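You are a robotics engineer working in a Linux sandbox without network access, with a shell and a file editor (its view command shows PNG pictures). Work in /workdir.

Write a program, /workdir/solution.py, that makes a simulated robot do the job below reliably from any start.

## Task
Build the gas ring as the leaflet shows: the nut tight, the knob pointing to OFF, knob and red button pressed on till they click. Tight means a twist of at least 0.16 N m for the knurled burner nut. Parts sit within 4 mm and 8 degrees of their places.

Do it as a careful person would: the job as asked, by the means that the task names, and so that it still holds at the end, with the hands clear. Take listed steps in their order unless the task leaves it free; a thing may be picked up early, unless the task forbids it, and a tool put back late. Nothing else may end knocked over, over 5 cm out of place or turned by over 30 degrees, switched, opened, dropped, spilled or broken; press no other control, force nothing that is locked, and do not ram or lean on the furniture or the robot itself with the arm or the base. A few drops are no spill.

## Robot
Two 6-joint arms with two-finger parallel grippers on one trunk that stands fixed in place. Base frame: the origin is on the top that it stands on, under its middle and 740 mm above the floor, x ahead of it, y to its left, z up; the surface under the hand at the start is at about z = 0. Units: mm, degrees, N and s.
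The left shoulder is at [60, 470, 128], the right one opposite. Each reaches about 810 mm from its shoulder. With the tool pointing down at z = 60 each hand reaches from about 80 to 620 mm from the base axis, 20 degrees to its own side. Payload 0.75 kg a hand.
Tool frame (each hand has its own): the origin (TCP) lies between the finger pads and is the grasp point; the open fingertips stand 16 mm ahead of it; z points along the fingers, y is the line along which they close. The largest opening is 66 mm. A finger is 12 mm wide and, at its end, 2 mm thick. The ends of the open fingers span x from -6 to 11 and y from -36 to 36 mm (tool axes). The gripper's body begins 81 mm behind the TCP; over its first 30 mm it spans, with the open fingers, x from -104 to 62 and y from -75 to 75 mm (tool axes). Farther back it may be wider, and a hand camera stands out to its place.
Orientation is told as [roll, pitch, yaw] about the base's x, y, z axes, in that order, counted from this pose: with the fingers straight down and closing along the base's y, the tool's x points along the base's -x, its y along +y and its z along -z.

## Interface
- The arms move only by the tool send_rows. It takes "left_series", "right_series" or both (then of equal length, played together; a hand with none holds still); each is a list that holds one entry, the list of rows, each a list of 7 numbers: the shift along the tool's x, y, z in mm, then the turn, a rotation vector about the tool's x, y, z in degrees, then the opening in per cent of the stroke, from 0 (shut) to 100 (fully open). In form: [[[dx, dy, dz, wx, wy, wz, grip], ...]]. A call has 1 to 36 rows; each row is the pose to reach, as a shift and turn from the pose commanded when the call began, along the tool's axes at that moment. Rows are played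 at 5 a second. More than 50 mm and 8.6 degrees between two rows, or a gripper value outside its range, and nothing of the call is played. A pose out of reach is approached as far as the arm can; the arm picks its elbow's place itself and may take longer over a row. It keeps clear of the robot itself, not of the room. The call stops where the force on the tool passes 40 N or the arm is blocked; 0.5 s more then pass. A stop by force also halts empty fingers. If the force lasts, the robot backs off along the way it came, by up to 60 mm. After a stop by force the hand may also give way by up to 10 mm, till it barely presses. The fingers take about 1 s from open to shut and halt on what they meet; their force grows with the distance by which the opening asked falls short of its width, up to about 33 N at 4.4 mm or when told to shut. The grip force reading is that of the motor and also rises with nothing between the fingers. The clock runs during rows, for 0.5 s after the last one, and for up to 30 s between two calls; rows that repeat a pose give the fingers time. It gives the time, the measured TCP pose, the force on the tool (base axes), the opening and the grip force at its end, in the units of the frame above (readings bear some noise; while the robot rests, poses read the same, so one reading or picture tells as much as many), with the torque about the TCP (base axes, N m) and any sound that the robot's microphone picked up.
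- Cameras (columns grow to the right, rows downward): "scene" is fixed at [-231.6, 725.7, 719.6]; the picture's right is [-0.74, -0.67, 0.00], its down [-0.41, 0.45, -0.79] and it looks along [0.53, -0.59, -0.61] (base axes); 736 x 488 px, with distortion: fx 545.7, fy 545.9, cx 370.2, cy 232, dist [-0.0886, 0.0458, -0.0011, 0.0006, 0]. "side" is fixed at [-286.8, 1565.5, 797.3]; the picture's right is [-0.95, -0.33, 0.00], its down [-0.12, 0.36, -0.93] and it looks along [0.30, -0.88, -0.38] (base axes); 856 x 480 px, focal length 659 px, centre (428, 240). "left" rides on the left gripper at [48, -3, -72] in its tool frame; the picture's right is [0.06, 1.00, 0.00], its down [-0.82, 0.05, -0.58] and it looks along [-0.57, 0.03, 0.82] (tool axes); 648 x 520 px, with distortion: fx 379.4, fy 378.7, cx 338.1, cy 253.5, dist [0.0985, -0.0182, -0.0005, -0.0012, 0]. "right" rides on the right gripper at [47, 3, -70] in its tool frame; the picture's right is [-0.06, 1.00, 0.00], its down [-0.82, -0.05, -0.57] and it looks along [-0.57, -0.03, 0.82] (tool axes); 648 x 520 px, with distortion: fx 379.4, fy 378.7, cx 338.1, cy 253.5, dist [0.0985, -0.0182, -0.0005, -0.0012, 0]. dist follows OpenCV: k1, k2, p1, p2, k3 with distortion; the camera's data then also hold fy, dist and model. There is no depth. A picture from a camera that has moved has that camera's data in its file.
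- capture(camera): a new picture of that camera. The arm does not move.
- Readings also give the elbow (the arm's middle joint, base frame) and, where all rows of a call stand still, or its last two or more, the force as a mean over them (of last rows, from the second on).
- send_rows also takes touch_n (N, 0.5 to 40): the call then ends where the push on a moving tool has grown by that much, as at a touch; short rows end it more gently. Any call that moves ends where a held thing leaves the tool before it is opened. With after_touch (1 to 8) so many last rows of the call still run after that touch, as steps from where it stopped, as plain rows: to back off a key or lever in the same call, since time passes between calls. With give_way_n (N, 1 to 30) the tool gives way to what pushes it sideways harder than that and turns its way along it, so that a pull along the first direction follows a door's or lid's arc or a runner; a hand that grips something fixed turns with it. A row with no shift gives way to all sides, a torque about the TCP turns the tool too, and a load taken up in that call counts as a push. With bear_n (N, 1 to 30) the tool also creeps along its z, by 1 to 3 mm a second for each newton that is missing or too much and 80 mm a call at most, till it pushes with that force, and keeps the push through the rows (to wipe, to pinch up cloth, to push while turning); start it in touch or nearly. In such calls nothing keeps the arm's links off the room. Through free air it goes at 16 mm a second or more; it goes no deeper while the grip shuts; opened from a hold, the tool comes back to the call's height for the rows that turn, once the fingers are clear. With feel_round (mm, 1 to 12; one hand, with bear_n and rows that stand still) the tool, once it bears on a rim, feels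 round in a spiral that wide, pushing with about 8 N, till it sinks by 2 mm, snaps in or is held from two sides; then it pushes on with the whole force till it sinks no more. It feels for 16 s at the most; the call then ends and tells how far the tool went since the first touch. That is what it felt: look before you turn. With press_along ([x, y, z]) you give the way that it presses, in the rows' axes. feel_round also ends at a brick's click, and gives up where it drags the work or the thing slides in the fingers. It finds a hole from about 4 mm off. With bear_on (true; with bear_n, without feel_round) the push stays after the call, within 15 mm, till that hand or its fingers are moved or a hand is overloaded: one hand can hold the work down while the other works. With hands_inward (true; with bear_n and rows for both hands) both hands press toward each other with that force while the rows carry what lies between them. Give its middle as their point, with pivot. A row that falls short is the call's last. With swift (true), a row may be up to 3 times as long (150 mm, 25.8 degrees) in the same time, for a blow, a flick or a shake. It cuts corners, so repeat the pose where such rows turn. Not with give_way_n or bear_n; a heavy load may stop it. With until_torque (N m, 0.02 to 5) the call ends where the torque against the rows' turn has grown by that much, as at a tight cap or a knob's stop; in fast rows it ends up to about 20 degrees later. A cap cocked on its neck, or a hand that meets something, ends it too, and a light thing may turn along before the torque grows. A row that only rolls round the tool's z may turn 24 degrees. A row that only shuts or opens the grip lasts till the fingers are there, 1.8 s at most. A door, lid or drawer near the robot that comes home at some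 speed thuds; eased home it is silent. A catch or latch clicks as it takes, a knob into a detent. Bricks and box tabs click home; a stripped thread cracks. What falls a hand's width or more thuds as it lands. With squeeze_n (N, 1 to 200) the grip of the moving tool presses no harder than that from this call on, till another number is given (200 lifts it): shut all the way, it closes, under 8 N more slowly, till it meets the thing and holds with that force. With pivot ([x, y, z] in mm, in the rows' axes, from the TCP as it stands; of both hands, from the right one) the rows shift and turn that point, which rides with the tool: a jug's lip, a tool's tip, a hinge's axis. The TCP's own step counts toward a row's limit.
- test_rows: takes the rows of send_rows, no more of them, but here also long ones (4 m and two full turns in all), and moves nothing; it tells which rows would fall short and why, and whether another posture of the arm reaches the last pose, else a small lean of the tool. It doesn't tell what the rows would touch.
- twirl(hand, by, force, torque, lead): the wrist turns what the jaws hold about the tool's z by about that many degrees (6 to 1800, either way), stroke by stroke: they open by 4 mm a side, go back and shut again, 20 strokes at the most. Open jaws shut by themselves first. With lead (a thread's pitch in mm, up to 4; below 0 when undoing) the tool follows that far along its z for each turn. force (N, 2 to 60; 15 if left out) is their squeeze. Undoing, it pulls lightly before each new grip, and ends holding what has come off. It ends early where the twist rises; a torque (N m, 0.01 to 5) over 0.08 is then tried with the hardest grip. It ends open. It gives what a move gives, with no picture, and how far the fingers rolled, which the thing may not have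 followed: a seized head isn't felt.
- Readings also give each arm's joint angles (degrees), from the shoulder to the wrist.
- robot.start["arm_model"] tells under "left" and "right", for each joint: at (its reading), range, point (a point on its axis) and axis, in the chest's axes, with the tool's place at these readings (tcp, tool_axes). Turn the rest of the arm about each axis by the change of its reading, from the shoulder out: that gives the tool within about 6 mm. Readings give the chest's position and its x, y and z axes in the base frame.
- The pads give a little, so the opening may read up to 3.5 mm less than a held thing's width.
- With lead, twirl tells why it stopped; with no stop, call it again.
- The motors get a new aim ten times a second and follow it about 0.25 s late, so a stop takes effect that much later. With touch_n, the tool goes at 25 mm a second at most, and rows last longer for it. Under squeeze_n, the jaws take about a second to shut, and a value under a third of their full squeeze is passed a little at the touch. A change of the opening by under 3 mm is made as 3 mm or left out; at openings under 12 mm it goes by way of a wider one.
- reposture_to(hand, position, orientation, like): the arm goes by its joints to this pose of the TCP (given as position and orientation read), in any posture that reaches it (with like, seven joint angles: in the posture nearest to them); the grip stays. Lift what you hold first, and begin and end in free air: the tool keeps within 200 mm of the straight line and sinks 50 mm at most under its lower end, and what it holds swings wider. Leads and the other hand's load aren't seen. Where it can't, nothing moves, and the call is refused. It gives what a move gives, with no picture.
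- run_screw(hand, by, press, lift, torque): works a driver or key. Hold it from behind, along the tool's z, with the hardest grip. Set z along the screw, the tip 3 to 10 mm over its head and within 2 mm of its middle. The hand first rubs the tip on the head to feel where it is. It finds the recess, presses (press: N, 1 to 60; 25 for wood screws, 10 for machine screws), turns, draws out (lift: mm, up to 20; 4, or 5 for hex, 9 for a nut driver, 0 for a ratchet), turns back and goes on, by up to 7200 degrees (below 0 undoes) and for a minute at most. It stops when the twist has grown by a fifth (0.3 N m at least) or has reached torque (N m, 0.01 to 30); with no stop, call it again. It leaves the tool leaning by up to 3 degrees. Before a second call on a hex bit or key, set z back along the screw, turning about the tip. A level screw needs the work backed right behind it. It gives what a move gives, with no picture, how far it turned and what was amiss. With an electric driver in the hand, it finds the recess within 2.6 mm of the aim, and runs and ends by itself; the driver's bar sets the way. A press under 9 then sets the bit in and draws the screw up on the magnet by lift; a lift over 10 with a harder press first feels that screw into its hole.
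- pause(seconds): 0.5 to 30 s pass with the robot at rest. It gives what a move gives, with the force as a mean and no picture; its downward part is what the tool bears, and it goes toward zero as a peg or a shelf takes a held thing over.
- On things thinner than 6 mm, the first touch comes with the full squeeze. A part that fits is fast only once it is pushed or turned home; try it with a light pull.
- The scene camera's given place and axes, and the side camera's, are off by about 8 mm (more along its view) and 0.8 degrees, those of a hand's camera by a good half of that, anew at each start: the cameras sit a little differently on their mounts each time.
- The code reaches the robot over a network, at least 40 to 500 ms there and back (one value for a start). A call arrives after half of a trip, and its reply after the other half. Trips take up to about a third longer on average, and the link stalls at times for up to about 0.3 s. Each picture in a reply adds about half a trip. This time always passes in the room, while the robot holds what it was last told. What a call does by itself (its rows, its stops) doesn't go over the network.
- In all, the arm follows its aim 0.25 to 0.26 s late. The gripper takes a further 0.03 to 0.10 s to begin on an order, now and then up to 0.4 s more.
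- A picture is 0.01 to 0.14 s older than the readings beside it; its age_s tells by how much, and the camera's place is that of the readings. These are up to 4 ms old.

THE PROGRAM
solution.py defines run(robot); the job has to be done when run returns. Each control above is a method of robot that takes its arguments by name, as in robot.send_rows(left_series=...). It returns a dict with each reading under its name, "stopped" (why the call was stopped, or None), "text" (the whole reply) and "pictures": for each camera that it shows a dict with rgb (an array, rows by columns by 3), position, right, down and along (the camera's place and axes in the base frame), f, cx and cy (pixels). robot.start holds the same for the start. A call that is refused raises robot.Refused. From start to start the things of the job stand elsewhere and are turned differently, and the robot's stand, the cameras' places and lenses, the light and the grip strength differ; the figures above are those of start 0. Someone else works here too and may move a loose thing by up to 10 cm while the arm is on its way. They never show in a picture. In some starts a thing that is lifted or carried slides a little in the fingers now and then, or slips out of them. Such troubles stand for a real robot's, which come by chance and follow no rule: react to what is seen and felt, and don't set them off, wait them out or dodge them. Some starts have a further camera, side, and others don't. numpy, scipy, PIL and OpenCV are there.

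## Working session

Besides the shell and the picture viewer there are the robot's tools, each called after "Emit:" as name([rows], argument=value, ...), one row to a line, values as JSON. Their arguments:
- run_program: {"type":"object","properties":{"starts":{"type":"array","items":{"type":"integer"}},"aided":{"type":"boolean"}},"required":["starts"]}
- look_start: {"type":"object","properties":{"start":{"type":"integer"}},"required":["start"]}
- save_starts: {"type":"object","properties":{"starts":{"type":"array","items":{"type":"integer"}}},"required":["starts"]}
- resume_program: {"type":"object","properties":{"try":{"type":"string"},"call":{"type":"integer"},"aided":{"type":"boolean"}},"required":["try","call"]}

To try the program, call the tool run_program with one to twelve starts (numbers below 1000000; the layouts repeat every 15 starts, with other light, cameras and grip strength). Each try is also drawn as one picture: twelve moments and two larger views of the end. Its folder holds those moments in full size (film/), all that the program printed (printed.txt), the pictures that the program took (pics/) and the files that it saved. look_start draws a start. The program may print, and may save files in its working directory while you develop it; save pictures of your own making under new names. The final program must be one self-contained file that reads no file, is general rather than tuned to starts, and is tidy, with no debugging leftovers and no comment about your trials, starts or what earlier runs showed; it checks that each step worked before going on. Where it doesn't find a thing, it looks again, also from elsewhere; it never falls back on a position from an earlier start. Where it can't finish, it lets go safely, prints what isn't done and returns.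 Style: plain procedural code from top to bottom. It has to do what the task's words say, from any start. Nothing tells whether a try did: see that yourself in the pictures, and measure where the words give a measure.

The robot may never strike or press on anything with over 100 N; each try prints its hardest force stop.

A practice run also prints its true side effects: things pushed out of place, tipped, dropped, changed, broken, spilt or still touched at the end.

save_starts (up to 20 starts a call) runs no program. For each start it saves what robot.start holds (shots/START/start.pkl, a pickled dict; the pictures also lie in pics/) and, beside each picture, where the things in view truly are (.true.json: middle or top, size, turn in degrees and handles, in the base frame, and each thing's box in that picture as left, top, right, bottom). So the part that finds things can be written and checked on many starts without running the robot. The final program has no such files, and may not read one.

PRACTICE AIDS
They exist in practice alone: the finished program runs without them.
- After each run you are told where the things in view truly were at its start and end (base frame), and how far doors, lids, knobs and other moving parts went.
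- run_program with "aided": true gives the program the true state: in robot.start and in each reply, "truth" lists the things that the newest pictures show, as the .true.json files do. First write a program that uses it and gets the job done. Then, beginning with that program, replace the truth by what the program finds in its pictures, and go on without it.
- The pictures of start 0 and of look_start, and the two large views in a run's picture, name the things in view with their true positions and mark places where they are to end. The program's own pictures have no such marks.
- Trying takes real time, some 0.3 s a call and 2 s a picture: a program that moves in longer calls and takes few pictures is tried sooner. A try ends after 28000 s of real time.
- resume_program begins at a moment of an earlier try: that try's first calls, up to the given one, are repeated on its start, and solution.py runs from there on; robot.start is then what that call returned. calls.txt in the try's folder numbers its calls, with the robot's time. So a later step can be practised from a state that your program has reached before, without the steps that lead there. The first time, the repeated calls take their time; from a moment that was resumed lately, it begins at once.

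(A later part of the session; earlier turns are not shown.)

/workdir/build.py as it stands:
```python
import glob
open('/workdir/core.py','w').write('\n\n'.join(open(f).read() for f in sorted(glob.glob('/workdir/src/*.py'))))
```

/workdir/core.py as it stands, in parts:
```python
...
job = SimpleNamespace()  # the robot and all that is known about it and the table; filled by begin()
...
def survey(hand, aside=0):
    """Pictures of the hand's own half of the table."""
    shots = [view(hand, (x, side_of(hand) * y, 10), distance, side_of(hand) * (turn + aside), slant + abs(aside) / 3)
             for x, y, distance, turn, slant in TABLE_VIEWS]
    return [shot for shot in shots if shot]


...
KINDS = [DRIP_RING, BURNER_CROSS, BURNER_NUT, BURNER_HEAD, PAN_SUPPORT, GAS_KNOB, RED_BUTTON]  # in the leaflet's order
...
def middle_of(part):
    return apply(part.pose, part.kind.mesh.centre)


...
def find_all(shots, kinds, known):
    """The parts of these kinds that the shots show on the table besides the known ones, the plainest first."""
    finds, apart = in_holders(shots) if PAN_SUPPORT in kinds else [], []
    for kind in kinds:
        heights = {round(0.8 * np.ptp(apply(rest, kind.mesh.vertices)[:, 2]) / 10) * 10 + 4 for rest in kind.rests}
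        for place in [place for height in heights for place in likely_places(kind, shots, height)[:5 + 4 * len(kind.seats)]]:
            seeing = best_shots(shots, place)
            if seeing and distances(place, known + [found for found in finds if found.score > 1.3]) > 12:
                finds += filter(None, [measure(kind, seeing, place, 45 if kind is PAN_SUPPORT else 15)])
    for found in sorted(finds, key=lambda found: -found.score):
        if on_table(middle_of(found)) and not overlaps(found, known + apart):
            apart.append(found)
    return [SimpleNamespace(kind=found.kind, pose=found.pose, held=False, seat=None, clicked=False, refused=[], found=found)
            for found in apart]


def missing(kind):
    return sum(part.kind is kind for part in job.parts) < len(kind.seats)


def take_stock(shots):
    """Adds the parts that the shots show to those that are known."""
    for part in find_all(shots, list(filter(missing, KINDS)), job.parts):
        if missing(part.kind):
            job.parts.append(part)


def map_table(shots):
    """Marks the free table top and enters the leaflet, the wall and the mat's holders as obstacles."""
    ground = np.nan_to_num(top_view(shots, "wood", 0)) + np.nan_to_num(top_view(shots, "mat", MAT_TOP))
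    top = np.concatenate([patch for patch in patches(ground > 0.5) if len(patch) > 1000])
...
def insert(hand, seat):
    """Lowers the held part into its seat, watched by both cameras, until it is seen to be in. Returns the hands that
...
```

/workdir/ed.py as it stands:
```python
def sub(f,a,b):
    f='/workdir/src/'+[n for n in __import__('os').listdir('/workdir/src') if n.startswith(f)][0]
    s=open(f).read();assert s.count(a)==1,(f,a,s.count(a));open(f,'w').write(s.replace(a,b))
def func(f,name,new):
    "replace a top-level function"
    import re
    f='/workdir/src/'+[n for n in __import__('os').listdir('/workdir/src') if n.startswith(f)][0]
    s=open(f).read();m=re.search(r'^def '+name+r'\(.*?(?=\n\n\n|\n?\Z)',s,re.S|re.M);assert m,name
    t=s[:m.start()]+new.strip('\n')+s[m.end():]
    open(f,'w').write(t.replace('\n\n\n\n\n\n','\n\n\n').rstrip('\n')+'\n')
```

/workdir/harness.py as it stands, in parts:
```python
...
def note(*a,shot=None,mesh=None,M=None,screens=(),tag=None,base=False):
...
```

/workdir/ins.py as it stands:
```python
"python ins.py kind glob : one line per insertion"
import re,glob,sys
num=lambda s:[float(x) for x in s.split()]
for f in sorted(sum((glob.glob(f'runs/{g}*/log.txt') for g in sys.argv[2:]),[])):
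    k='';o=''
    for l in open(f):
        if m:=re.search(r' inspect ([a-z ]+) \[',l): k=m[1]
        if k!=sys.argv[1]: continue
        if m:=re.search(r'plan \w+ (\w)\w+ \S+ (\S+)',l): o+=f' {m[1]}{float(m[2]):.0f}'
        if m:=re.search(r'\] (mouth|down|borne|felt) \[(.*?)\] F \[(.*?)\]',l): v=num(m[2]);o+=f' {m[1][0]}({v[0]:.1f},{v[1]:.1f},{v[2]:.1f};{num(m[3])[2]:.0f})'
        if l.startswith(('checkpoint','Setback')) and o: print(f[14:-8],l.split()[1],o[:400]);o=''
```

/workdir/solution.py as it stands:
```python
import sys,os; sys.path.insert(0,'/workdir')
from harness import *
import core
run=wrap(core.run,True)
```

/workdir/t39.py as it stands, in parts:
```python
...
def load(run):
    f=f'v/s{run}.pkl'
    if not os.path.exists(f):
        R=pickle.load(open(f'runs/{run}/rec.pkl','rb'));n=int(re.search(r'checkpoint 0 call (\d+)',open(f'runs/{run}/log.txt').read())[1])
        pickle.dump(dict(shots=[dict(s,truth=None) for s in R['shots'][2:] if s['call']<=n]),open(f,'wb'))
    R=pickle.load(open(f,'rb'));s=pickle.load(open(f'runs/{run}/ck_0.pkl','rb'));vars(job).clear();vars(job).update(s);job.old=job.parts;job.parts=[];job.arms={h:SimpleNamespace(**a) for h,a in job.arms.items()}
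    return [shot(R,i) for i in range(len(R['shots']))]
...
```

```bash
cd /workdir && export OMP_NUM_THREADS=1; cat > /tmp/e.py <<'EOF'
import sys; sys.path.insert(0,'/workdir')
from ed import *
func('7','take_stock','''
def take_stock(shots):
    """Lists the parts that the shots show plainly; while some are missing, the table is looked over from other sides."""
    for aside in (0, 40, -40):
        if kinds := list(filter(missing, KINDS)):
            for part in find_all(survey("left", aside) + survey("right", aside) if aside else shots, kinds, job.parts):
                note('stock' if aside else None, part.kind.name, middle_of(part), part.score)
                if part.score > 1.08 and missing(part.kind):
                    job.parts.append(part)
''')
sub('7','SimpleNamespace(kind=found.kind, pose=found.pose, held=False, seat=None, clicked=False, refused=[], found=found)','SimpleNamespace(kind=found.kind, pose=found.pose, score=found.score, held=False, seat=None, clicked=False, refused=[])')
EOF
python /tmp/e.py && python build.py; for k in support head knob button nut; do python ins.py $k 041 | grep -E 'f\(|b\(|m.*m\(|the' | cut -c1-250; echo; done; grep -h -c "usual or askew" runs/041*/log.txt | tr '\n' ' '; grep -h review runs/041*/log.txt | awk '{print $3,$4}' | sort -k2 -n | head -8; grep -h "^   \[" runs/041*/log.txt | sed 's/\[[0-9]* /[/; s/[0-9.]\+/N/g' | cut -c1-200 | sort | uniq -c | sort -rn | head -30
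```

```text
76 8  r48 r48 m(1.5,0.0,18.3;10) m(1.7,-0.4,18.2;4) m(1.7,0.4,19.0;2) f(2.0,0.2,-1.0;5)
76 11  r49 r49 m(0.6,-0.5,17.9;5) f(1.1,0.2,-0.8;5)
84 8  r44 r44 m(0.7,-0.4,16.7;0) f(2.9,3.0,-2.3;14)
84 9  r49 r49 m(-0.4,0.1,18.4;5) f(0.0,-0.2,-0.9;2)
85 8  r49 r49 m(2.0,0.8,19.6;3) m(1.8,0.1,17.8;9) m(0.8,-1.7,17.1;2) f(2.1,-0.7,-2.4;4)
85 9  r44 r44 m(-0.5,1.2,18.8;6) m(-0.0,0.3,17.8;12) f(-1.2,0.6,-0.7;3)
85 11  r11 r11 m(0.3,0.2,16.8;1) f(-1.4,1.4,0.9;-3)
86 9  r43 r43 m(0.4,1.1,19.6;2) m(-0.8,-0.1,13.3;-2) d(-0.3,0.0,0.9;1)
87 8  r50 r50 m(0.5,0.0,19.5;1) f(-0.2,0.3,0.5;3)
87 11  r21 r21 m(-0.7,0.7,13.3;1) d(-0.1,0.8,3.2;3) b(-0.3,1.0,-0.2;6)
88 8  r44 r44 m(1.3,-0.4,17.8;4) m(1.4,0.6,18.2;9) m(1.5,0.4,17.6;10) f(1.1,-0.8,-1.1;3)
88 9  r44 r44 m(-0.4,0.3,19.9;1) f(-0.6,0.1,-0.2;-1)
88 11  r4 r4 m(-0.5,0.6,19.0;4) f(-0.9,1.5,-0.4;5)
89 9  r44 r44 m(-0.1,-0.0,17.9;2) f(0.2,0.7,-0.9;4)
91 8  r49 r49 m(1.0,1.5,18.7;8) m(0.4,-0.3,15.9;2) d(0.3,-0.3,-0.0;2)
91 9  r44 r44 m(1.6,0.2,18.0;7) m(1.2,0.7,14.3;2) d(1.1,0.8,-0.7;5)
91 10  r2 r49 l34 l34 m(0.7,-0.3,18.1;8) f(0.3,0.1,-0.7;1)
91 11  r48 r48 m(-0.2,0.2,16.6;2) f(2.4,3.6,-2.4;9)

85 5  r19 r19 m(0.3,1.4,9.6;13) m(0.4,0.6,6.3;2) d(0.8,1.2,0.6;4)
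85 7  r9 r9 m(0.5,0.8,9.4;15) f(0.2,0.4,-0.7;6)
87 6  r20 r20 m(0.1,0.4,10.2;4) f(0.1,0.0,0.5;3)
87 7  r18 r18 m(0.9,0.3,9.7;2) f(0.6,1.6,-0.3;1)
88 the  r17 r17
91 4  r19 r19 m(1.2,1.6,10.3;14) m(0.4,-0.7,3.9;1) d(1.1,0.2,0.1;12)

85 12  l29 l29 m(0.8,-0.8,8.6;11) f(0.3,-1.2,1.0;5)
85 13  l0 l0 m(0.4,-0.9,9.3;21) f(-0.4,-0.7,1.0;7)
86 the  l5 l5
86 12  l2 l2 m(-0.5,-2.2,10.3;19) m(-0.7,-0.1,1.7;2)
88 the  l9 l9 l0
89 12  l4 l4 m(-0.5,-0.2,8.4;19) f(-0.9,0.3,0.8;-0)

84 13  l1 l1 m(0.2,-0.2,7.8;17) f(0.1,0.1,-0.1;7)
85 13  l1 l1 m(3.1,-1.0,6.9;18) m(0.2,-0.8,8.7;19) f(1.5,-0.3,3.6;6) d(1.5,-0.3,3.6;6)
87 13  l1 l1 m(0.6,-0.1,7.9;16) f(0.2,0.2,-1.1;-1)
88 13  l1 l1 m(-0.3,-0.4,9.4;18) f(-0.7,0.1,1.4;6)
89 13  l0 l0 m(0.2,-0.8,8.2;15) f(0.1,0.3,-0.4;7)
91 13  l1 l1 m(-1.1,-1.3,8.4;15) m(-0.1,-0.4,7.4;15) f(-0.5,0.1,-0.3;7)


1 2 0 3 0 0 0 0 support 0.70
head 0.74
head 0.74
head 0.75
support 0.75
head 0.76
head 0.76
head 0.78
     24    [send_rows] stopped in row N (left hand): the torque grew by the amount asked
     16    [send_rows] heard: snap
      6    [send_rows] the right tool went since the first touch: [-N, -N, -N] | stopped in row N (right hand): it sank and bears again, or is held from two sides
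      6    [send_rows] the left tool went since the first touch: [-N, N, -N] | stopped in row N (left hand): it sank and bears again, or is held from two sides
      3    [send_rows] the right tool went since the first touch: [N, N, -N]
      3    [send_rows] the right tool went since the first touch: [N, -N, -N] | stopped in row N (right hand): it sank and bears again, or is held from two sides
      2    [send_rows] the right tool went since the first touch: [-N, N, -N] | stopped in row N (right hand): it sank and bears again, or is held from two sides
      2    [send_rows] the left tool went since the first touch: [N, N, -N] | stopped in row N (left hand): it sank and bears again, or is held from two sides
      1    [send_rows] the right tool went since the first touch: [-N, N, N]
      1    [send_rows] the right tool went since the first touch: [-N, N, -N]
      1    [send_rows] the left tool went since the first touch: [-N, N, -N] | heard: snap | stopped in row N (left hand): it sank and bears again, or is held from two sides
      1    [send_rows] the left tool went since the first touch: [-N, -N, -N] | stopped in row N (left hand): it sank and bears again, or is held from two sides
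      1    [send_rows] stopped in row N (right hand): the held thing left the tool
      1    [send_rows] stopped in row N (right hand): the force on the tool passed its limit at N N (the readings are from after the stop)
      1    [send_rows] stopped in row N (right hand): the arm was blocked (hand on something outside)
      1    [send_rows] heard: pop
```

```bash
cd /workdir && f=$(grep -l "heard: pop" runs/041*/log.txt); echo $f; grep -B22 -A34 "heard: pop" $f | cut -c1-250; grep -h "heard" runs/0*/log.txt | sed 's/.*heard: //; s/ |.*//' | sort | uniq -c
```

```text
runs/041_start85/log.txt
checkpoint 13 call 884
[890] stand 0.76 [-0.33 -0.05 0.35 0.04 -0.12 -0.09]
[890] cross 0.80 [ 0.6 1.6 -0.1 -0.1 0. 0.3]
[905] review button 0.90 [ 1.4 -2. -0.3 0.1 -0.2 -0. ]
[905] review head 0.87 [ 0.01 -0.51 -0.95 -0.03 -0.21 0.19]
[905] review head 0.79 [ 0.1 -0.5 -1. 0.3 0.1 0.3]
[905] review head 0.88 [-0.04 -0.63 -0.63 -0.22 -0.33 -0.11]
[905] review knob 0.81 [ 0.5 -0.7 -2.8 -0.3 -0.5 -1. ]
[915]#204 inspect knob [179. 54.6 46.3] 0.49 0.91 0.79
      truth 176 56 58 yaw -102.0 tilt 0 | mine [174.5  56.   59.5] -12.4 0.5
[915] review head 0.82 [-0.4 0.1 -1.5 0. 0.3 0.2]
[915] review support 0.92 [ 0.11 -0.52 0.03 -0.03 -0.1 -0.07]
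[915] review support 0.90 [-0.31 -0.46 -0.06 -0.11 0.31 -0.31]
[915] review support 0.89 [ 0.2 -0.6 -1. 0.5 -0.1 0.3]
[915] review support 0.93 [ 1. -1.1 -0.4 0.2 0.6 0.3]
[921]#206 inspect knob [179.1 54.7 46. ] 0.44 0.91 0.74
      truth 176 56 58 yaw -102.0 tilt 0 | mine [174.5  56.1  59.2] -12.3 0.4
[922] plan 20 left 0.00 0.44
[923] plan 20 left 0.00 0.44
[927]#208 before grip [-0.42 0.33 0.74 0.25 -0.01 0.08] 0.94 0.62
[930]#209 before grip [-0.03 0.01 -0.06 0.28 0.15 0.69] 0.96 0.77
[933] grip 10.80 [ 0.5 -0.3 -1.4 0.2 0. -0.1]
   [934 send_rows] heard: pop
[942] sight [210, 211] [-0.21 0.22 0.55 0.35 0.58 0.03] [0.3 0.64 0.26] [-0.07 -0.02 0.84 0.02 0.05 0.03] [0.95 0.97 0.77 0.79] [208 87 198 365] miss [ 0.6 -0.9 37.5 -0. 0.5 -0.1]
      truth 177 55 96 yaw -95.0 tilt 0 | mine [175.5  55.3  96.6] -4.7 0.5
[945] sight [212, 213] [-0.08 0.25 0.17 0.34 0.17 0.03] [0.36 0.66 0.02] [ 0.04 0.05 0.73 0.09 0.04 -0.02] [0.95 0.88 0.82 0.77] [206 85 184 357] miss [ 0.2 0.2 21. -0. 0.1 -0.1]
      truth 177 56 79 yaw -95.0 tilt 0 | mine [175.1  56.4  80. ] -4.7 0.1
[949] over [ 0.1 -0.2 12.2 0. 0.1 0.1] F [ 0.2 -1.7 2.9] w 10.80
[950] mouth [ 0.4 -0.9 9.3 -0.6 -0.2 0. ] F [-2.4 1.9 21. ] w 10.80
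   [951 send_rows] the left tool went since the first touch: [-0.4, 0.1, -8.3] | stopped in row 2 (left hand): it sank and bears again, or is held from two sides
[951] felt [-0.43 -0.73 0.98 -0.37 0.02 0.31] F [-0.4 2.2 6.9] w 10.80
[953] sight [214, 215] [-0.18 0.3 0.25 -0.19 0.44 0.02] [ 0.52 0.52 -0.05] [ 0.15 -0.28 0.46 0.05 -0.07 0.02] [0.97 0.81 0.66 0.76] [204 70 208 330] miss [-0.51 -0.28 1.01 0.24 0.52 0.31]
      truth 176 55 59 yaw -94.0 tilt 1 | mine [174.5  55.7  59.8] -4.3 0.5
[959] sight [216, 217] [ 0.8 -0.1 -0.4 -0.4 0.4 1.1] [0.25 0.62 0.43] [-0.4 0.1 1.3 0.1 0.1 -0. ] [0.95 0.85 0.77 0.76] [186 97 366 338] miss [-0.5 -0. 1.1 0.3 0.2 -1.1]
      truth 176 55 59 yaw -97.0 tilt 0 | mine [174.2  56.   60.7] -5.7 0.5
[964] renewed left [ 0.08 -0.55 -0.53 -0.03 0.31 0.02] 1537.30
[967] sight [218] [-0.11 0.17 -0.12 -0.04 0. -0.05] [0. 0. 0.] [ 0.46 0.17 0.93 -0. 0.16 0.04] [0.96 0.77] [226 328] miss [-0.8 -0.1 1.6 0.4 0.2 -1.1]
      truth 176 55 59 yaw -97.0 tilt 0 | mine [174.3  56.2  60.9] -5.6 0.5
[971] touch [-0.4 0.06 0.47 0. 0.03 0.04] F [-0.1 -1.3 2.4] w 0.00
[972] pressed [-0.4 0.5 -1. 0. 0. 0. ] F [0. 0.6 3.8] w 0.00
[973] pressed [-0.3 0.4 -1.2 -0. -0.2 0. ] F [ 1.3 -2.5 12.3] w 0.00
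[974] pressed [-0.4 0.2 -1.3 -0.1 -0.1 0.1] F [ 0.6 -2.6 14.7] w 0.00
   [975 send_rows] heard: snap
[975] pressed [-0.5 0.8 -2.2 -0. -0.1 0.1] F [ 0. -4. 16.7] w 0.00
checkpoint 13 call 980
The gas ring is built.
      1 pop
     78 snap
      1 thud
      1 thud, thud
```

```bash
cd /workdir && awk '/checkpoint 11/{f=1} f{print} /checkpoint 13/{exit}' runs/041_start85/log.txt | sed 's/sight.*miss/sight miss/' | cut -c1-150; cat > t49.py <<'EOF'
import pickle,glob,sys,os
sys.path.insert(0,'/workdir')
import core
for f in sorted(sum((glob.glob(f'runs/{a}*/rec.pkl') for a in sys.argv[1:]),[])):
    R=pickle.load(open(f,'rb'));T=R['truth']
    S=dict(T['gas ring stand']);o=[];last=None
    for c,t in T['gas knob']:
        if c in S and abs(t['centre'][1]-30)<40 and t['centre'][2]<85:
            v=(t['yaw']-S[c]['yaw'])
            if last is None or abs(v-last)>1.1: o.append(f'{c}:{v:.0f}@{t["centre"][2]:.0f}');last=v
    print(f[9:16],' '.join(o),'| snap',[c for c,n,kw,r in R['log'] if r.get('heard')])
EOF
python t49.py 039 041
```

```text
checkpoint 11 call 728
[729] renewed right [-0.1 -1.7 0.4 -0.1 -0.4 0.6] 1177.30
[739]#171 inspect knob [197.8 450.4 1.5] 0.88 0.87 0.75
      truth 190 450 13 yaw 163.0 tilt 0 | mine [189.6 452.   14.7] -106.1 0.9
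[743] plan 20 left 9.16 29.16
[747] plan 20 left 9.16 29.16
[750]#173 before grip [ 0.94 0.07 0.81 -0.16 0.85 -0.42] 0.94 0.28
[753]#174 before grip [-0.32 0.11 -0.33 0.23 -0.1 -0.26] 0.92 0.33
[757] grip 31.20 [-0.05 -0.58 -0.21 0.02 0.06 -0.22]
[768] sight miss [ 1.7 -0.3 31.6 2.9 0.7 -1.2]
      truth 178 55 90 yaw -102.0 tilt 2 | mine [176.2  54.9  90.4] -5.7 2.9
[771] sight miss [ 0.3 0.6 18.6 0.4 -0.2 -0.4]
      truth 176 57 77 yaw -101.0 tilt 2 | mine [174.5  56.4  77.6] -4.9 0.5
[775] over [ 0.6 -0.3 11.9 -0.1 0. 0.1] F [-0.1 -1.2 1.9] w 29.80
[776] mouth [ 0.8 -0.8 8.6 -0.9 -0.3 -0. ] F [-0.3 3.2 11.3] w 29.80
   [777 send_rows] the left tool went since the first touch: [-0.6, -0.2, -7.5] | stopped in row 2 (left hand): it sank and bears again, or is held fr
[777] felt [ 0.3 -1.2 1. -1.1 -0.2 -0.2] F [-1.1 0.4 5.1] w 29.80
[779] sight miss [-0.4 -0.5 1.3 2.5 2.1 0.7]
      truth 176 55 59 yaw -102.0 tilt 2 | mine [174.7  54.6  59.9] -3.8 3.2
[785] sight miss [-0.2 0. 1.4 0.8 -0. -4.8]
      truth 175 56 59 yaw -102.0 tilt 0 | mine [174.   56.   60.8] -9.6 0.8
[790] renewed left [-0.13 -0.31 0. 0.29 0.22 -0.11] 1269.10
[795] sight miss [-1. 0.4 1.9 0.6 0. -5.7]
      truth 175 56 59 yaw -102.0 tilt 0 | mine [173.8  56.7  60.8] -10.3 0.6
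[799] touch [-0.65 -0.52 0.04 0.08 0.11 0.19] F [ 0.2 -1.4 2.3] w 0.00
[800] pressed [-0.25 -0.03 -0.94 0.16 -0.19 0.08] F [-0.9 -2.4 8.4] w 0.00
[801] pressed [-0.1 -0.6 -1.1 -0. -0.2 0.1] F [ 0.3 -3. 15. ] w 0.00
[802] pressed [-0.1 -0.6 -1.1 -0. -0.2 -0. ] F [ 0.2 -0.8 16.3] w 0.00
   [803 send_rows] heard: snap
[803] pressed [-0.2 -0.4 -1.9 -0. -0.2 -0. ] F [ 0.2 -2.3 20.7] w 0.00
checkpoint 12 call 808
[817] ends [[0.03 0.09 0.08] [0.42 0.23 0.27]]
[817]#184 inspect button [222.1 262.5 9.6] 0.70 0.95 0.94
      truth 216 263 18 yaw -96.0 tilt 0 | mine [215.7 264.2  18.9] 1.7 0.7
[817] plan 20 left 0.00 0.70
[817] plan 20 left 0.00 0.70
[820]#187 before grip [-0.16 -0.23 -0.4 -0.19 0.06 0. ] 0.95 0.96
[823]#188 before grip [ 0.27 -0.02 -0.52 -0.33 0.07 0.13] 0.96 0.97
[826] grip 17.60 [-0.72 -0.67 0.09 0.02 -0.16 -0.03]
[832] renewed right [ 0.8 -1.01 -0.18 -0.88 -0.06 0.79] 1337.40
[837] sight miss [-1. 1.8 32. 1.2 2.1 -0. ]
      truth 171 3 87 yaw -103.0 tilt 1 | mine [170.1   4.6  86.9] -4.3 2.5
[840] sight miss [-0.4 -0.3 19.3 0.1 -1.6 0. ]
      truth 171 2 74 yaw -103.0 tilt 1 | mine [169.9   2.6  74.3] -4.5 1.6
[846] over [ 1.1 0.4 11.1 0.1 -0.1 0.3] F [ 0.9 -0.4 1.3] w 17.60
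[847] mouth [ 3.1 -1. 6.9 -0.6 -0.4 -0.1] F [ 2.5 -1. 17.5] w 17.00
[849] over [-0.2 -0.2 11.9 -0.1 0. 0.1] F [ 0.6 -1.3 1.9] w 17.00
[850] mouth [ 0.2 -0.8 8.7 -0.2 -0.1 0.1] F [-0.5 2.6 19.1] w 17.00
   [851 send_rows] the left tool went since the first touch: [1.5, 0.0, -5.3] | stopped in row 2 (left hand): it sank and bears again, or is held from
[851] felt [ 1.5 -0.3 3.6 0.7 0.1 -0.1] F [ 0.5 -0.5 5.8] w 17.00
[852] down [ 1.5 -0.3 3.6 0.7 0.1 -0.1] F [-0.4 2.1 5.9] w 17.00
[854] sight miss [-0.9 0.3 5.6 2.4 15.7 -0.1]
      truth 174 2 60 yaw -114.0 tilt 19 | mine [172.1   2.6  60.4] -4.6 16.0
[860] sight miss [-0.5 0.4 1. -0.1 0.2 0. ]
      truth 172 2 56 yaw -109.0 tilt 0 | mine [170.1   3.1  56.3] -5.4 0.3
[865] renewed left [ 0.11 -0.64 -0.29 -0.08 0.07 -0.01] 1393.50
[868] sight miss [-0.7 0.4 1.8 -0.2 0.2 0. ]
      truth 172 2 56 yaw -109.0 tilt 0 | mine [170.3   3.1  56.6] -5.6 0.3
[871] touch [ 0.41 -0.32 0.16 0.09 -0.06 -0.1 ] F [ 1.1 -4.7 -0.1] w 0.00
[872] pressed [ 0.55 -1. -0.02 -0.13 -0.24 -0.2 ] F [ 1.7 -5.7 3.9] w 0.00
[873] pressed [ 0.5 -1.1 -0. -0.3 -0.2 -0.2] F [ 0.7 -5.6 8. ] w 0.00
[874] pressed [ 0.5 -1.2 -0.1 -0.6 -0.3 -0.2] F [0.8 0. 8.6] w 0.00
[875] pressed [ 0.5 -1.1 -0.1 -0.6 -0.3 -0.2] F [-0.6 -2. 10.7] w 0.00
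[876] pressed [ 0.5 -1.1 -0.1 -0.6 -0.3 -0.2] F [ 1.2 -3.1 12.3] w 0.00
[877] pressed [ 0.5 -1.1 -0.2 -0.6 -0.3 -0.2] F [ 0.9 -1.1 12.8] w 0.00
[878] pressed [ 0.5 -1.1 -0.2 -0.6 -0.3 -0.2] F [ 0.1 -2.1 15.1] w 0.00
   [879 send_rows] heard: snap
[879] pressed [ 0.6 -0.3 -1.1 -0.5 -0.3 -0.2] F [ 1. -0.6 23.3] w 0.00
checkpoint 13 call 884
start60 833:-1@77 | snap [870, 946]
start61  | snap []
start62 742:0@78 | snap [773, 839]
start63 718:0@77 | snap [749, 790]
start64 994:0@84 | snap [1030, 1103]
start65 848:0@76 | snap [878, 954]
start66 899:0@76 | snap [929, 1008]
start67 795:0@81 | snap [827, 921]
start68 797:1@75 | snap [828, 869]
start69 795:-1@84 | snap [810, 882]
start70 1004:0@79 | snap [401, 1035, 1104]
start71 915:0@79 | snap [956, 1005]
start76 862:0@75 | snap [891, 951]
start84 871:0@78 | snap [903, 975]
start85 769:-6@77 943:0@79 954:-2@59 | snap [803, 879, 934, 975]
start86 824:0@84 | snap [871, 934]
start87 787:0@74 795:2@59 | snap [818, 859]
start88 836:0@77 | snap [868, 936]
start89 741:0@78 | snap [773, 844]
start91 842:1@74 | snap [872, 943]
```

```bash
cd /workdir && ls && wc -l src/*.py && cat final.py && cat build.py && ls runs | tail -30
```

```text
__pycache__
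ba.py
build.py
cal.py
core.py
dev.py
drop_dev.py
dv.py
e1.py
ed.py
eng.py
fake.py
final.py
full_dev.py
harness.py
ins.py
jl.py
kin.py
lag.py
lg.py
mdl.py
mont.py
off.py
old
pf.py
pics
plt.py
r13.sh
res.py
runs
shots
solution.py
src
start0
sv.py
t1.py
t10.py
t11.py
t12.py
t13.py
t14.py
t15.py
t16.py
t17.py
t18.py
t19.py
t2.py
t20.py
t21.py
t22.py
t23.py
t24.py
t25.py
t26.py
t27.py
t28.py
t29.py
t3.py
t30.py
t31.py
t32.py
t33.py
t34.py
t35.py
t36.py
t37.py
t38.py
t39.py
t4.py
t40.py
t41.py
t42.py
t43.py
t44.py
t45.py
t46.py
t47.py
t48.py
t49.py
t5.py
t6.py
t7.py
t8.py
t9.py
v
vm.py
    92 src/1_geometry.py
   156 src/2_shapes.py
   241 src/3_arms.py
   312 src/4_vision.py
   128 src/5_room.py
   170 src/6_survey.py
   244 src/7_parts.py
   128 src/8_planning.py
   317 src/9_handling.py
   236 src/a_run.py
  2024 total
"dev only: writes the self-contained program"
import re,subprocess,ast,sys
subprocess.run(['python','/workdir/build.py'])
out=[]
for l in open('/workdir/core.py').read().split('\n'):
    s=l.strip()
    if re.match(r'(note|where|tell|checkpoint)\(',s) or re.match(r'for .*: note\(',s): continue
    out.append(l.replace(', found=found)',')'))
t='\n'.join(out)
assert not re.search(r'\b(note|tell|checkpoint)\(|(?<!np\.)\bwhere\(',t)
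tree=ast.parse(t)
names=[n.id for n in ast.walk(tree) if isinstance(n,ast.Name) and isinstance(n.ctx,ast.Load)]
for n in tree.body:
    d=[n.name] if isinstance(n,(ast.FunctionDef,ast.ClassDef)) else [x.id for tt in n.targets for x in ast.walk(tt) if isinstance(x,ast.Name)] if isinstance(n,ast.Assign) else [a.asname or a.name for a in n.names] if isinstance(n,(ast.Import,ast.ImportFrom)) else []
    for k in d:
        if k not in names and k!='run': print('unused',k)
for f in ast.walk(tree):
    if isinstance(f,ast.FunctionDef):
        st={n.id for n in ast.walk(f) if isinstance(n,ast.Name) and isinstance(n.ctx,ast.Store)}|{a.arg for a in f.args.args}
        ld={n.id for n in ast.walk(f) if isinstance(n,ast.Name) and isinstance(n.ctx,ast.Load)}
        for k in st-ld-{'_'}: print('unused local',f.name,k)
open(sys.argv[1] if len(sys.argv)>1 else '/workdir/solution.py','w').write(t)
print(len(out),'lines; longest',max(map(len,out)))
import glob
open('/workdir/core.py','w').write('\n\n'.join(open(f).read() for f in sorted(glob.glob('/workdir/src/*.py'))))
039_start62
039_start63
039_start64
039_start65
039_start66
039_start67
039_start68
039_start69
039_start70
039_start71
040_start72
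040_start73
040_start74
040_start75
040_start76
040_start77
040_start78
040_start79
040_start80
040_start81
040_start82
040_start83
041_start76
041_start84
041_start85
041_start86
041_start87
041_start88
041_start89
041_start91
```

```bash
cd /workdir && cat src/9_handling.py
```

```text
# ---------------------------------------------------------------- taking and placing

HOVER = 30  # how high over the mouth of its seat a part arrives
PADS = (3, 0, 10)  # where the fingers press, in the tool's axes
SLIDING = [3, 0.6, 3, 1, 6, 0.8]  # how far a part may shift and turn in the fingers, in the tool's axes
SLIPS = [(0, 0, along, 0, turn) for along, turn in [(0, 12), (0, -12), (6, 0), (0, 26), (0, -26), (6, 15), (6, -15)]]


def watch(hand, target, avoid):
    """Takes a hand to where its camera sees the target from the side of the other hand's fingers, clear of that hand
    and of the tool pose to avoid. Returns whether it got there."""
    closing = tool(other(hand))[:3, 1]
    cloud = np.r_[obstacles()[::3], arm_cloud(other(hand)), hand_cloud(avoid, STROKE)]
    options = []
    for distance, turn, slant in itertools.product((210, 250, 290), range(-90, 91, 15), (45, 55, 65)):
        T = viewpoint(hand, target, distance, turn, slant)
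        aside = np.degrees(np.arccos(abs((T @ SIGHT_LINE)[:3, 2] @ closing)))
        room = joint_room(hand, T)
        if room > 3 and clearance(T, STROKE, cloud) > 25:
            options.append(((aside / 35) ** 2 + distance / 100 + (turn / 70) ** 2 + (max(20 - room, 0) / 12) ** 2, T))
    return any(go(hand, T) for _, T in sorted(options, key=lambda option: option[0])[:4])


def squared(seating, grasp):
    """A part's pose in the tool's axes once the fingers have centred it and pressed it square."""
    slide = step_between(pose(PADS), seating @ grasp.pose @ pose(PADS))
    return nudge(pose(PADS), slide * (1, 0, 1, 0, 1, 0)) @ inv(grasp.pose @ pose(PADS))


def sight(part, hands, spread, seat=None):
    """Fits a part, and what it is to sit on, to new pictures; the first hand is the one that handles it and the spread
    is along its tool's axes. Updates the part's pose. Returns how well it fits, with the pose of its seat."""
    kind, shots, T = part.kind, [look(hand) for hand in hands], tool(hands[0])
    local = squared(inv(T) @ part.pose, job.arms[hands[0]].grasp) if part.held else inv(T) @ part.pose
    pivot = apply(inv(local), PADS) if part.held else kind.mesh.centre
    base_mesh, base = base_of(kind)
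    spread = [*spread, 1, 1, 1, 0.3, 0.3, 0.3, 2, 2, 1, 0.2, 0.2, 1.5]  # the part, the second camera, the base

    def to_camera(shot, x):
        return inv(camera_of(shot) if shot is shots[0] else nudge(camera_of(shot), x[6:12]))

    def part_at(x):
        return T @ nudge(local, x[:6], pivot)

    def base_at(x):
        return nudge(base, x[12:], seat[:3, 3])

    terms = [(shot, kind.mesh, lambda x, shot=shot: to_camera(shot, x) @ part_at(x), screens_for(shot, part)) for shot in shots]
    x, agreement = fit_near_or_far(terms, spread, other_starts=SLIPS * part.held)
    if seat is not None:
        terms += [(shot, base_mesh, lambda x, shot=shot: to_camera(shot, x) @ base_at(x),
                   [(kind.mesh, place(x)), *screens_for(shot, part, base_mesh)]) for shot, _, place, _ in terms]
        x, agreement = fit_near_or_far(terms, spread, x)
    for (shot, mesh, place, screens), each in zip(terms, agreement): note(None, shot=shot, mesh=mesh, M=place(x), screens=screens, tag=f'{kind.name} {each}', base=mesh is base_mesh)
    part.pose = part_at(x)
    if part.held:
        job.arms[hands[0]].seating = inv(T) @ part.pose
    seen = SimpleNamespace(agreement=pooled(agreement[:len(shots)]) * ports_agree(shots, kind.mesh, part.pose))
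    if seat is not None:
        seen.goal = nearest_turn(base_at(x) @ seat, part.pose, kind.symmetry)
        seen.base_agreement = pooled(agreement[len(shots):])
        seen.miss = step_between(seen.goal, part.pose)
        if seen.base_agreement > 0.5:
            follow_base(base_mesh, base, base_at(x))
    note('sight', [s.n for s in shots], x[:6], x[6:9], x[12:] if seat is not None else '', agreement[:, 0], agreement[:, 1].astype(int), 'miss', getattr(seen, 'miss', ''))
    tell(part)
    return seen


def follow_base(mesh, known, seen):
    """Takes note of where the stand or the cross was seen; what sits on it has moved along."""
    change = yaw(bearing(seen[:3, 0]), np.r_[seen[:2, 3], known[2, 3]]) @ inv(yaw(bearing(known[:3, 0]), known[:3, 3]))
    for part in job.parts:
        if part.seat is not None and (mesh is STAND or part.kind in (BURNER_CROSS, BURNER_HEAD)):
            part.pose = change @ part.pose
    if mesh is STAND:
        job.stand = change @ job.stand


def close_on(part, hand, grasp, expected, spread):
    """From its place back from the grasp, the hand looks at the part, goes in and shuts on it."""
    kind = part.kind
    for back in (22, 0):
        shot = look(hand)
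        found = fit_part(kind, [shot], expected, spread, but=part)
        note('before grip', step_between(expected, found.pose), found.agreement, found.contrast, shot=shot, mesh=kind.mesh, M=inv(camera_of(shot)) @ found.pose)
        if found.agreement < 0.35 or found.contrast < 0.1:
            move(hand, expected @ grasp.pose @ rise(-BACK_OFF), 10)
            raise Setback(f"the {kind.name} is not where it was")
        expected = found.pose
        T = expected @ grasp.pose
        move(hand, T @ rise(-back - 4), 6, grasp.opening, free=back > 0)
        arrived = settle(hand, T @ rise(-back), 1.5 if back else 1.0)
        if not arrived:
            break
    width = grip(hand, 0, squeeze_n=200) if arrived else STROKE
    note('grip', width, step_between(T, tool(hand)))
    if abs(width - grasp.width + 0.4) > min(3.5, 0.5 * grasp.width):
        withdraw(hand, grasp.opening)
        raise Setback(f"the fingers have not closed on the {kind.name}")
    return squared(inv(tool(hand)) @ expected, grasp)


def take_over(hand, part, grasp, seating):
    arm = job.arms[hand]
    arm.load, arm.grasp, arm.seating, part.held = part, grasp, seating, True


def present_grasp(hand):
    """The grasp as it is now that the part has settled in the fingers."""
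    arm = job.arms[hand]
    return SimpleNamespace(**{**vars(arm.grasp), "pose": inv(arm.seating)})


def withdraw(hand, opening):
    """Opens the fingers and backs away along them."""
    grip(hand, opening)
    T = tool(hand)
    move(hand, T @ rise(-25), 6, free=False)
    move(hand, T @ rise(-BACK_OFF), 15)
    grip(hand, STROKE)


def let_go(hand):
    arm = job.arms[hand]
    arm.load.held, arm.load = False, None
    withdraw(hand, arm.grasp.opening)


def pick(part, goal):
    """Takes the part in a way that suits the goal, and lifts it. Returns the hand."""
    hold = first_hold(part, part.pose, goal)[1]
    if hold is None:
        part.refused = []
        raise Setback(f"there is no way to take the {part.kind.name} as it lies")
    hand, T = hold.hand, hold.pose @ hold.grasp.pose
    part.refused.append((hand, T))
    if not travel(hand, T @ rise(-BACK_OFF)):
        raise Setback(f"the {hand} hand cannot get to the {part.kind.name}")
    take_over(hand, part, hold.grasp, close_on(part, hand, hold.grasp, hold.pose, [3, 3, 1.5, 1, 1, 2]))
    part.refused, part.seat, part.clicked = [], None, False
    in_holder = part.kind is PAN_SUPPORT and part.pose[2, 2] > 0.95
    move(hand, pose(part.pose[:3, 2] * 25 if in_holder else (0, 0, 10)) @ tool(hand), 5, free=False)
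    move(hand, rise(30 if in_holder else 40) @ tool(hand), 10)
    return hand


def pass_over(giver, goal):
    """Passes the held part to the other hand, which takes it so that it can put it at the goal."""
    part, taker = job.arms[giver].load, other(giver)
    kind, first = part.kind, present_grasp(giver)
    leaves = placings(taker, part, goal, kind.grasps)
    second = second_grasp(kind, first, leaves)[1]
    T = meeting_pose(giver, first, second) if second else None
    if T is None or not travel(giver, T @ first.pose) or not go(taker, part.pose @ second.pose @ rise(-BACK_OFF - 40)):
        set_aside(giver)
        raise Setback(f"the {kind.name} cannot be passed to the {taker} hand")
    sight(part, (giver, taker), SLIDING)
    second = second_grasp(kind, present_grasp(giver), leaves)[1] or second
    if not go(taker, part.pose @ second.pose @ rise(-BACK_OFF)):
        raise Setback(f"the {taker} hand cannot get to the {kind.name}")
    seating = close_on(part, taker, second, part.pose, [2, 2, 1.5, 1, 1, 1])
    job.arms[giver].load = None
    take_over(taker, part, second, seating)
    withdraw(giver, first.opening)


def carry(hand, seat):
    """Brings the held part over its seat, in the other hand if need be. Returns the hand that holds it there."""
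    part = job.arms[hand].load
    kind = part.kind
    goal = base_of(kind)[1] @ seat
    for _ in range(3):
        for leave in placings(hand, part, goal, [present_grasp(hand)], 6)[:3]:
            if travel(hand, rise(kind.entry + HOVER) @ leave.pose @ leave.grasp.pose):
                return hand
        pass_over(hand, goal)
        hand = other(hand)
    raise Setback(f"the {kind.name} cannot be brought to its place")


def descend(hand, kind, goal, spiral):
    """Lowers the tool toward the goal. If the part stops at the mouth of its seat, it aims anew, then feels round."""
    def height():
        return step_between(goal, tool(hand))[2]

    for _ in range(3):
        if not arrive_from_above(hand, rise(kind.entry + 2.5) @ goal, 0.4):
            raise Setback(f"the {kind.name} cannot be lined up with its place")
        where(hand, goal, 'over')
        move(hand, rise(max(kind.entry - 7, kind.stop - 1)) @ goal, 3, free=False)
        where(hand, goal, 'mouth')
        if height() < kind.inside or norm(step_between(goal, tool(hand))[:2]) < 0.9:
            break
    if height() > kind.inside:
        bear_down(hand, 6, feel_round=spiral)
        where(hand, goal, 'felt')
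    if norm(step_between(goal, tool(hand))[:2]) < 5 and height() < kind.inside + 0.5:
        if height() > kind.stop + 1:
            move(hand, rise(kind.stop - 1 - height()) @ tool(hand), 3, free=False)
            where(hand, goal, 'down')
        if height() > kind.stop + 3:
            bear_down(hand, 6, 8)
            where(hand, goal, 'borne')


def insert(hand, seat):
    """Lowers the held part into its seat, watched by both cameras, until it is seen to be in. Returns the hands that
    watch it."""
    arm, part = job.arms[hand], job.arms[hand].load
    kind = part.kind
    mouth = (rise(kind.entry + 12) @ base_of(kind)[1] @ seat)[:3, 3]
    hands = (hand, other(hand)) if watch(other(hand), mouth, rise(-kind.entry - HOVER) @ tool(hand)) else (hand,)

    def aim():
        seen = sight(part, hands, SLIDING, seat)
        if seen.agreement < 0.4 or seen.base_agreement < 0.42:
            raise Setback(f"the {kind.name} or its place cannot be made out")
        if norm(seen.miss[3:]) > 10 and not placings(hand, part, seen.goal, [present_grasp(hand)], 6):
            raise Setback(f"the {kind.name} has turned in the fingers")
        return seen.goal @ inv(arm.seating)

    for attempt in range(4):
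        move(hand, rise(kind.entry + 11) @ aim(), 6)
        descend(hand, kind, aim(), 3 + attempt)
        seen = sight(part, hands, SLIDING, seat)
        if seen.miss[2] < min(kind.stop + 4, kind.inside + 0.5) and norm(seen.miss[:2]) < 7:
            return hands
        move(hand, rise(max(kind.entry + 14 - seen.miss[2], 10)) @ tool(hand), 5, free=False)
    raise Setback(f"the {kind.name} does not go in")


def press_home(part):
    """Pushes a part down its spindle with the shut fingertips, harder and harder, until it clicks."""
    kind, clicks, refused = part.kind, job.clicks, []
    touches = grasps((0, 0, kind.mesh.vertices[:, 2].max()), range(0, kind.symmetry or 1, 15), 0, 0, range(-20, 21, 5), [0], 3.6)
    ways = sorted((hold for hand in HANDS for hold in holds(hand, part, part.pose, touches)), key=lambda hold: hold.cost)
    hold = next((hold for hold in ways if workable(hold, refused)), None)
    if hold is None or not travel(hold.hand, rise(30) @ hold.pose @ hold.grasp.pose):
        raise Setback(f"no hand can get to the {kind.name} to press it")
    hand, arm, touch = hold.hand, job.arms[hold.hand], inv(part.pose) @ hold.pose @ hold.grasp.pose
    T = rise(kind.stop) @ sight(part, [hand], [1.5, 1.5, 0.5, 1, 1, 1], *kind.seats).goal @ touch
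    grip(hand, 0)
    if arrive_from_above(hand, rise(5) @ T, 0.7):
        move(hand, T, 2, free=False)
        where(hand, T, 'touch')
        while job.clicks == clicks and arm.force[2] < 37 and norm(step_between(T, tool(hand))[:3]) < 9:
            if not push_more(hand, np.r_[0.3 * arm.force[:2], -4])["done"]:
                break
            where(hand, T, 'pressed')
    move(hand, rise(30) @ T, 5, free=False)
    withdraw(hand, STROKE)
    part.clicked = job.clicks > clicks
    if not part.clicked:
        raise Setback(f"the {kind.name} has not clicked")


def tighten(nut):
    """Runs the nut down its stud stroke by stroke with a light grip, then twists it tight with a hard one."""
    def grasp_at(hand, angle):
        T = yaw(0, nut.pose[:3, 3]) @ rise(21) @ FINGERS_DOWN
        return T @ yaw(angle + job.arms[hand].offsets[5] - joints_for(hand, T)[5])

    hand = max(HANDS, key=lambda hand: joint_room(hand, grasp_at(hand, 0)))
    if not travel(hand, grasp_at(hand, -150) @ rise(-BACK_OFF)):
        raise Setback("no hand can get to the nut")
    snug, tight = False, 0
    for stroke in range(18):
        begin = -40 if snug else -150
        roll(hand, begin)
        shot = look(hand)
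        nut.pose = fit_part(BURNER_NUT, [shot], nut.pose, [1.5, 1.5, 2, 0.3, 0.3, 0.1], but=nut).pose
        note('nut', (inv(job.stand) @ nut.pose)[:3, 3], shot=shot, mesh=NUT, M=inv(camera_of(shot)) @ nut.pose)
        tell(nut)
        if stroke == 0:
            move(hand, grasp_at(hand, begin) @ rise(-4), 6, 42)
        settle(hand, grasp_at(hand, begin), 0.7)
        if abs(grip(hand, 0, squeeze_n=200 if snug else 12) - 28) > 3.5:
            break
        if snug:
            snug = not roll(hand, begin + 50, 3, until_torque=0.22)
            if snug:
                roll(hand, job.arms[hand].command[5] + 20, 3)
                tight += 1
        else:
            move(hand, rise(-1.5) @ tool(hand), free=False)
            snug = not roll(hand, 150, until_torque=0.1)
        note('stroke', snug, tight, job.arms[hand].joints[5])
        grip(hand, 42, squeeze_n=200)
        if tight == 2:
            break
    withdraw(hand, 42)
    if tight < 2 or sight(nut, [hand], [2, 2, 2, 1, 1, 0.1], *BURNER_NUT.seats).miss[2] > 3:
        raise Setback("the nut has not come tight")


def set_aside(hand):
    """Puts the held part down on a free spot of the table, if possible so that it stays and can be taken on from there."""
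    part, grasp = job.arms[hand].load, present_grasp(hand)
    kind, tree = part.kind, cKDTree(obstacles()[:, :2])
    spots = GRID[::10, ::10][job.table[::10, ::10]]
    spots = spots[tree.query(spots)[0] > norm(kind.mesh.vertices - kind.mesh.centre, axis=1).max() + 20]
    spots = spots[np.argsort(norm(spots - (290, 260 * side_of(hand)), axis=1))]
    move(hand, rise(40) @ tool(hand), 6, free=False)
    rests = [*kind.rests[kind is PAN_SUPPORT:], pose(turn=turn_of(FINGERS_DOWN @ inv(grasp.pose)))]

    def ways():
        for spot, rest, gap in itertools.product(spots[:24:4], rests, (0, 3, 6)):
            poses = [rise(gap) @ set_down(kind.mesh, yaw(angle) @ rest, spot) for angle in range(0, 360, 45)]
            yield from sorted((hold for T in poses for hold in holds(hand, part, T, [grasp])), key=lambda hold: hold.cost)[:3]

    choice, goal = list(itertools.islice(ways(), 24)), base_of(kind)[1] @ job.seat
    for hold in itertools.chain((hold for hold in choice if first_hold(part, hold.pose, goal)[0] < ROUNDABOUT), choice):
        if travel(hand, rise(40) @ hold.pose @ grasp.pose):
            move(hand, hold.pose @ grasp.pose, 4, free=False)
            return let_go(hand)
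    raise Unfinished(f"there is no room to put the {kind.name} down")
```

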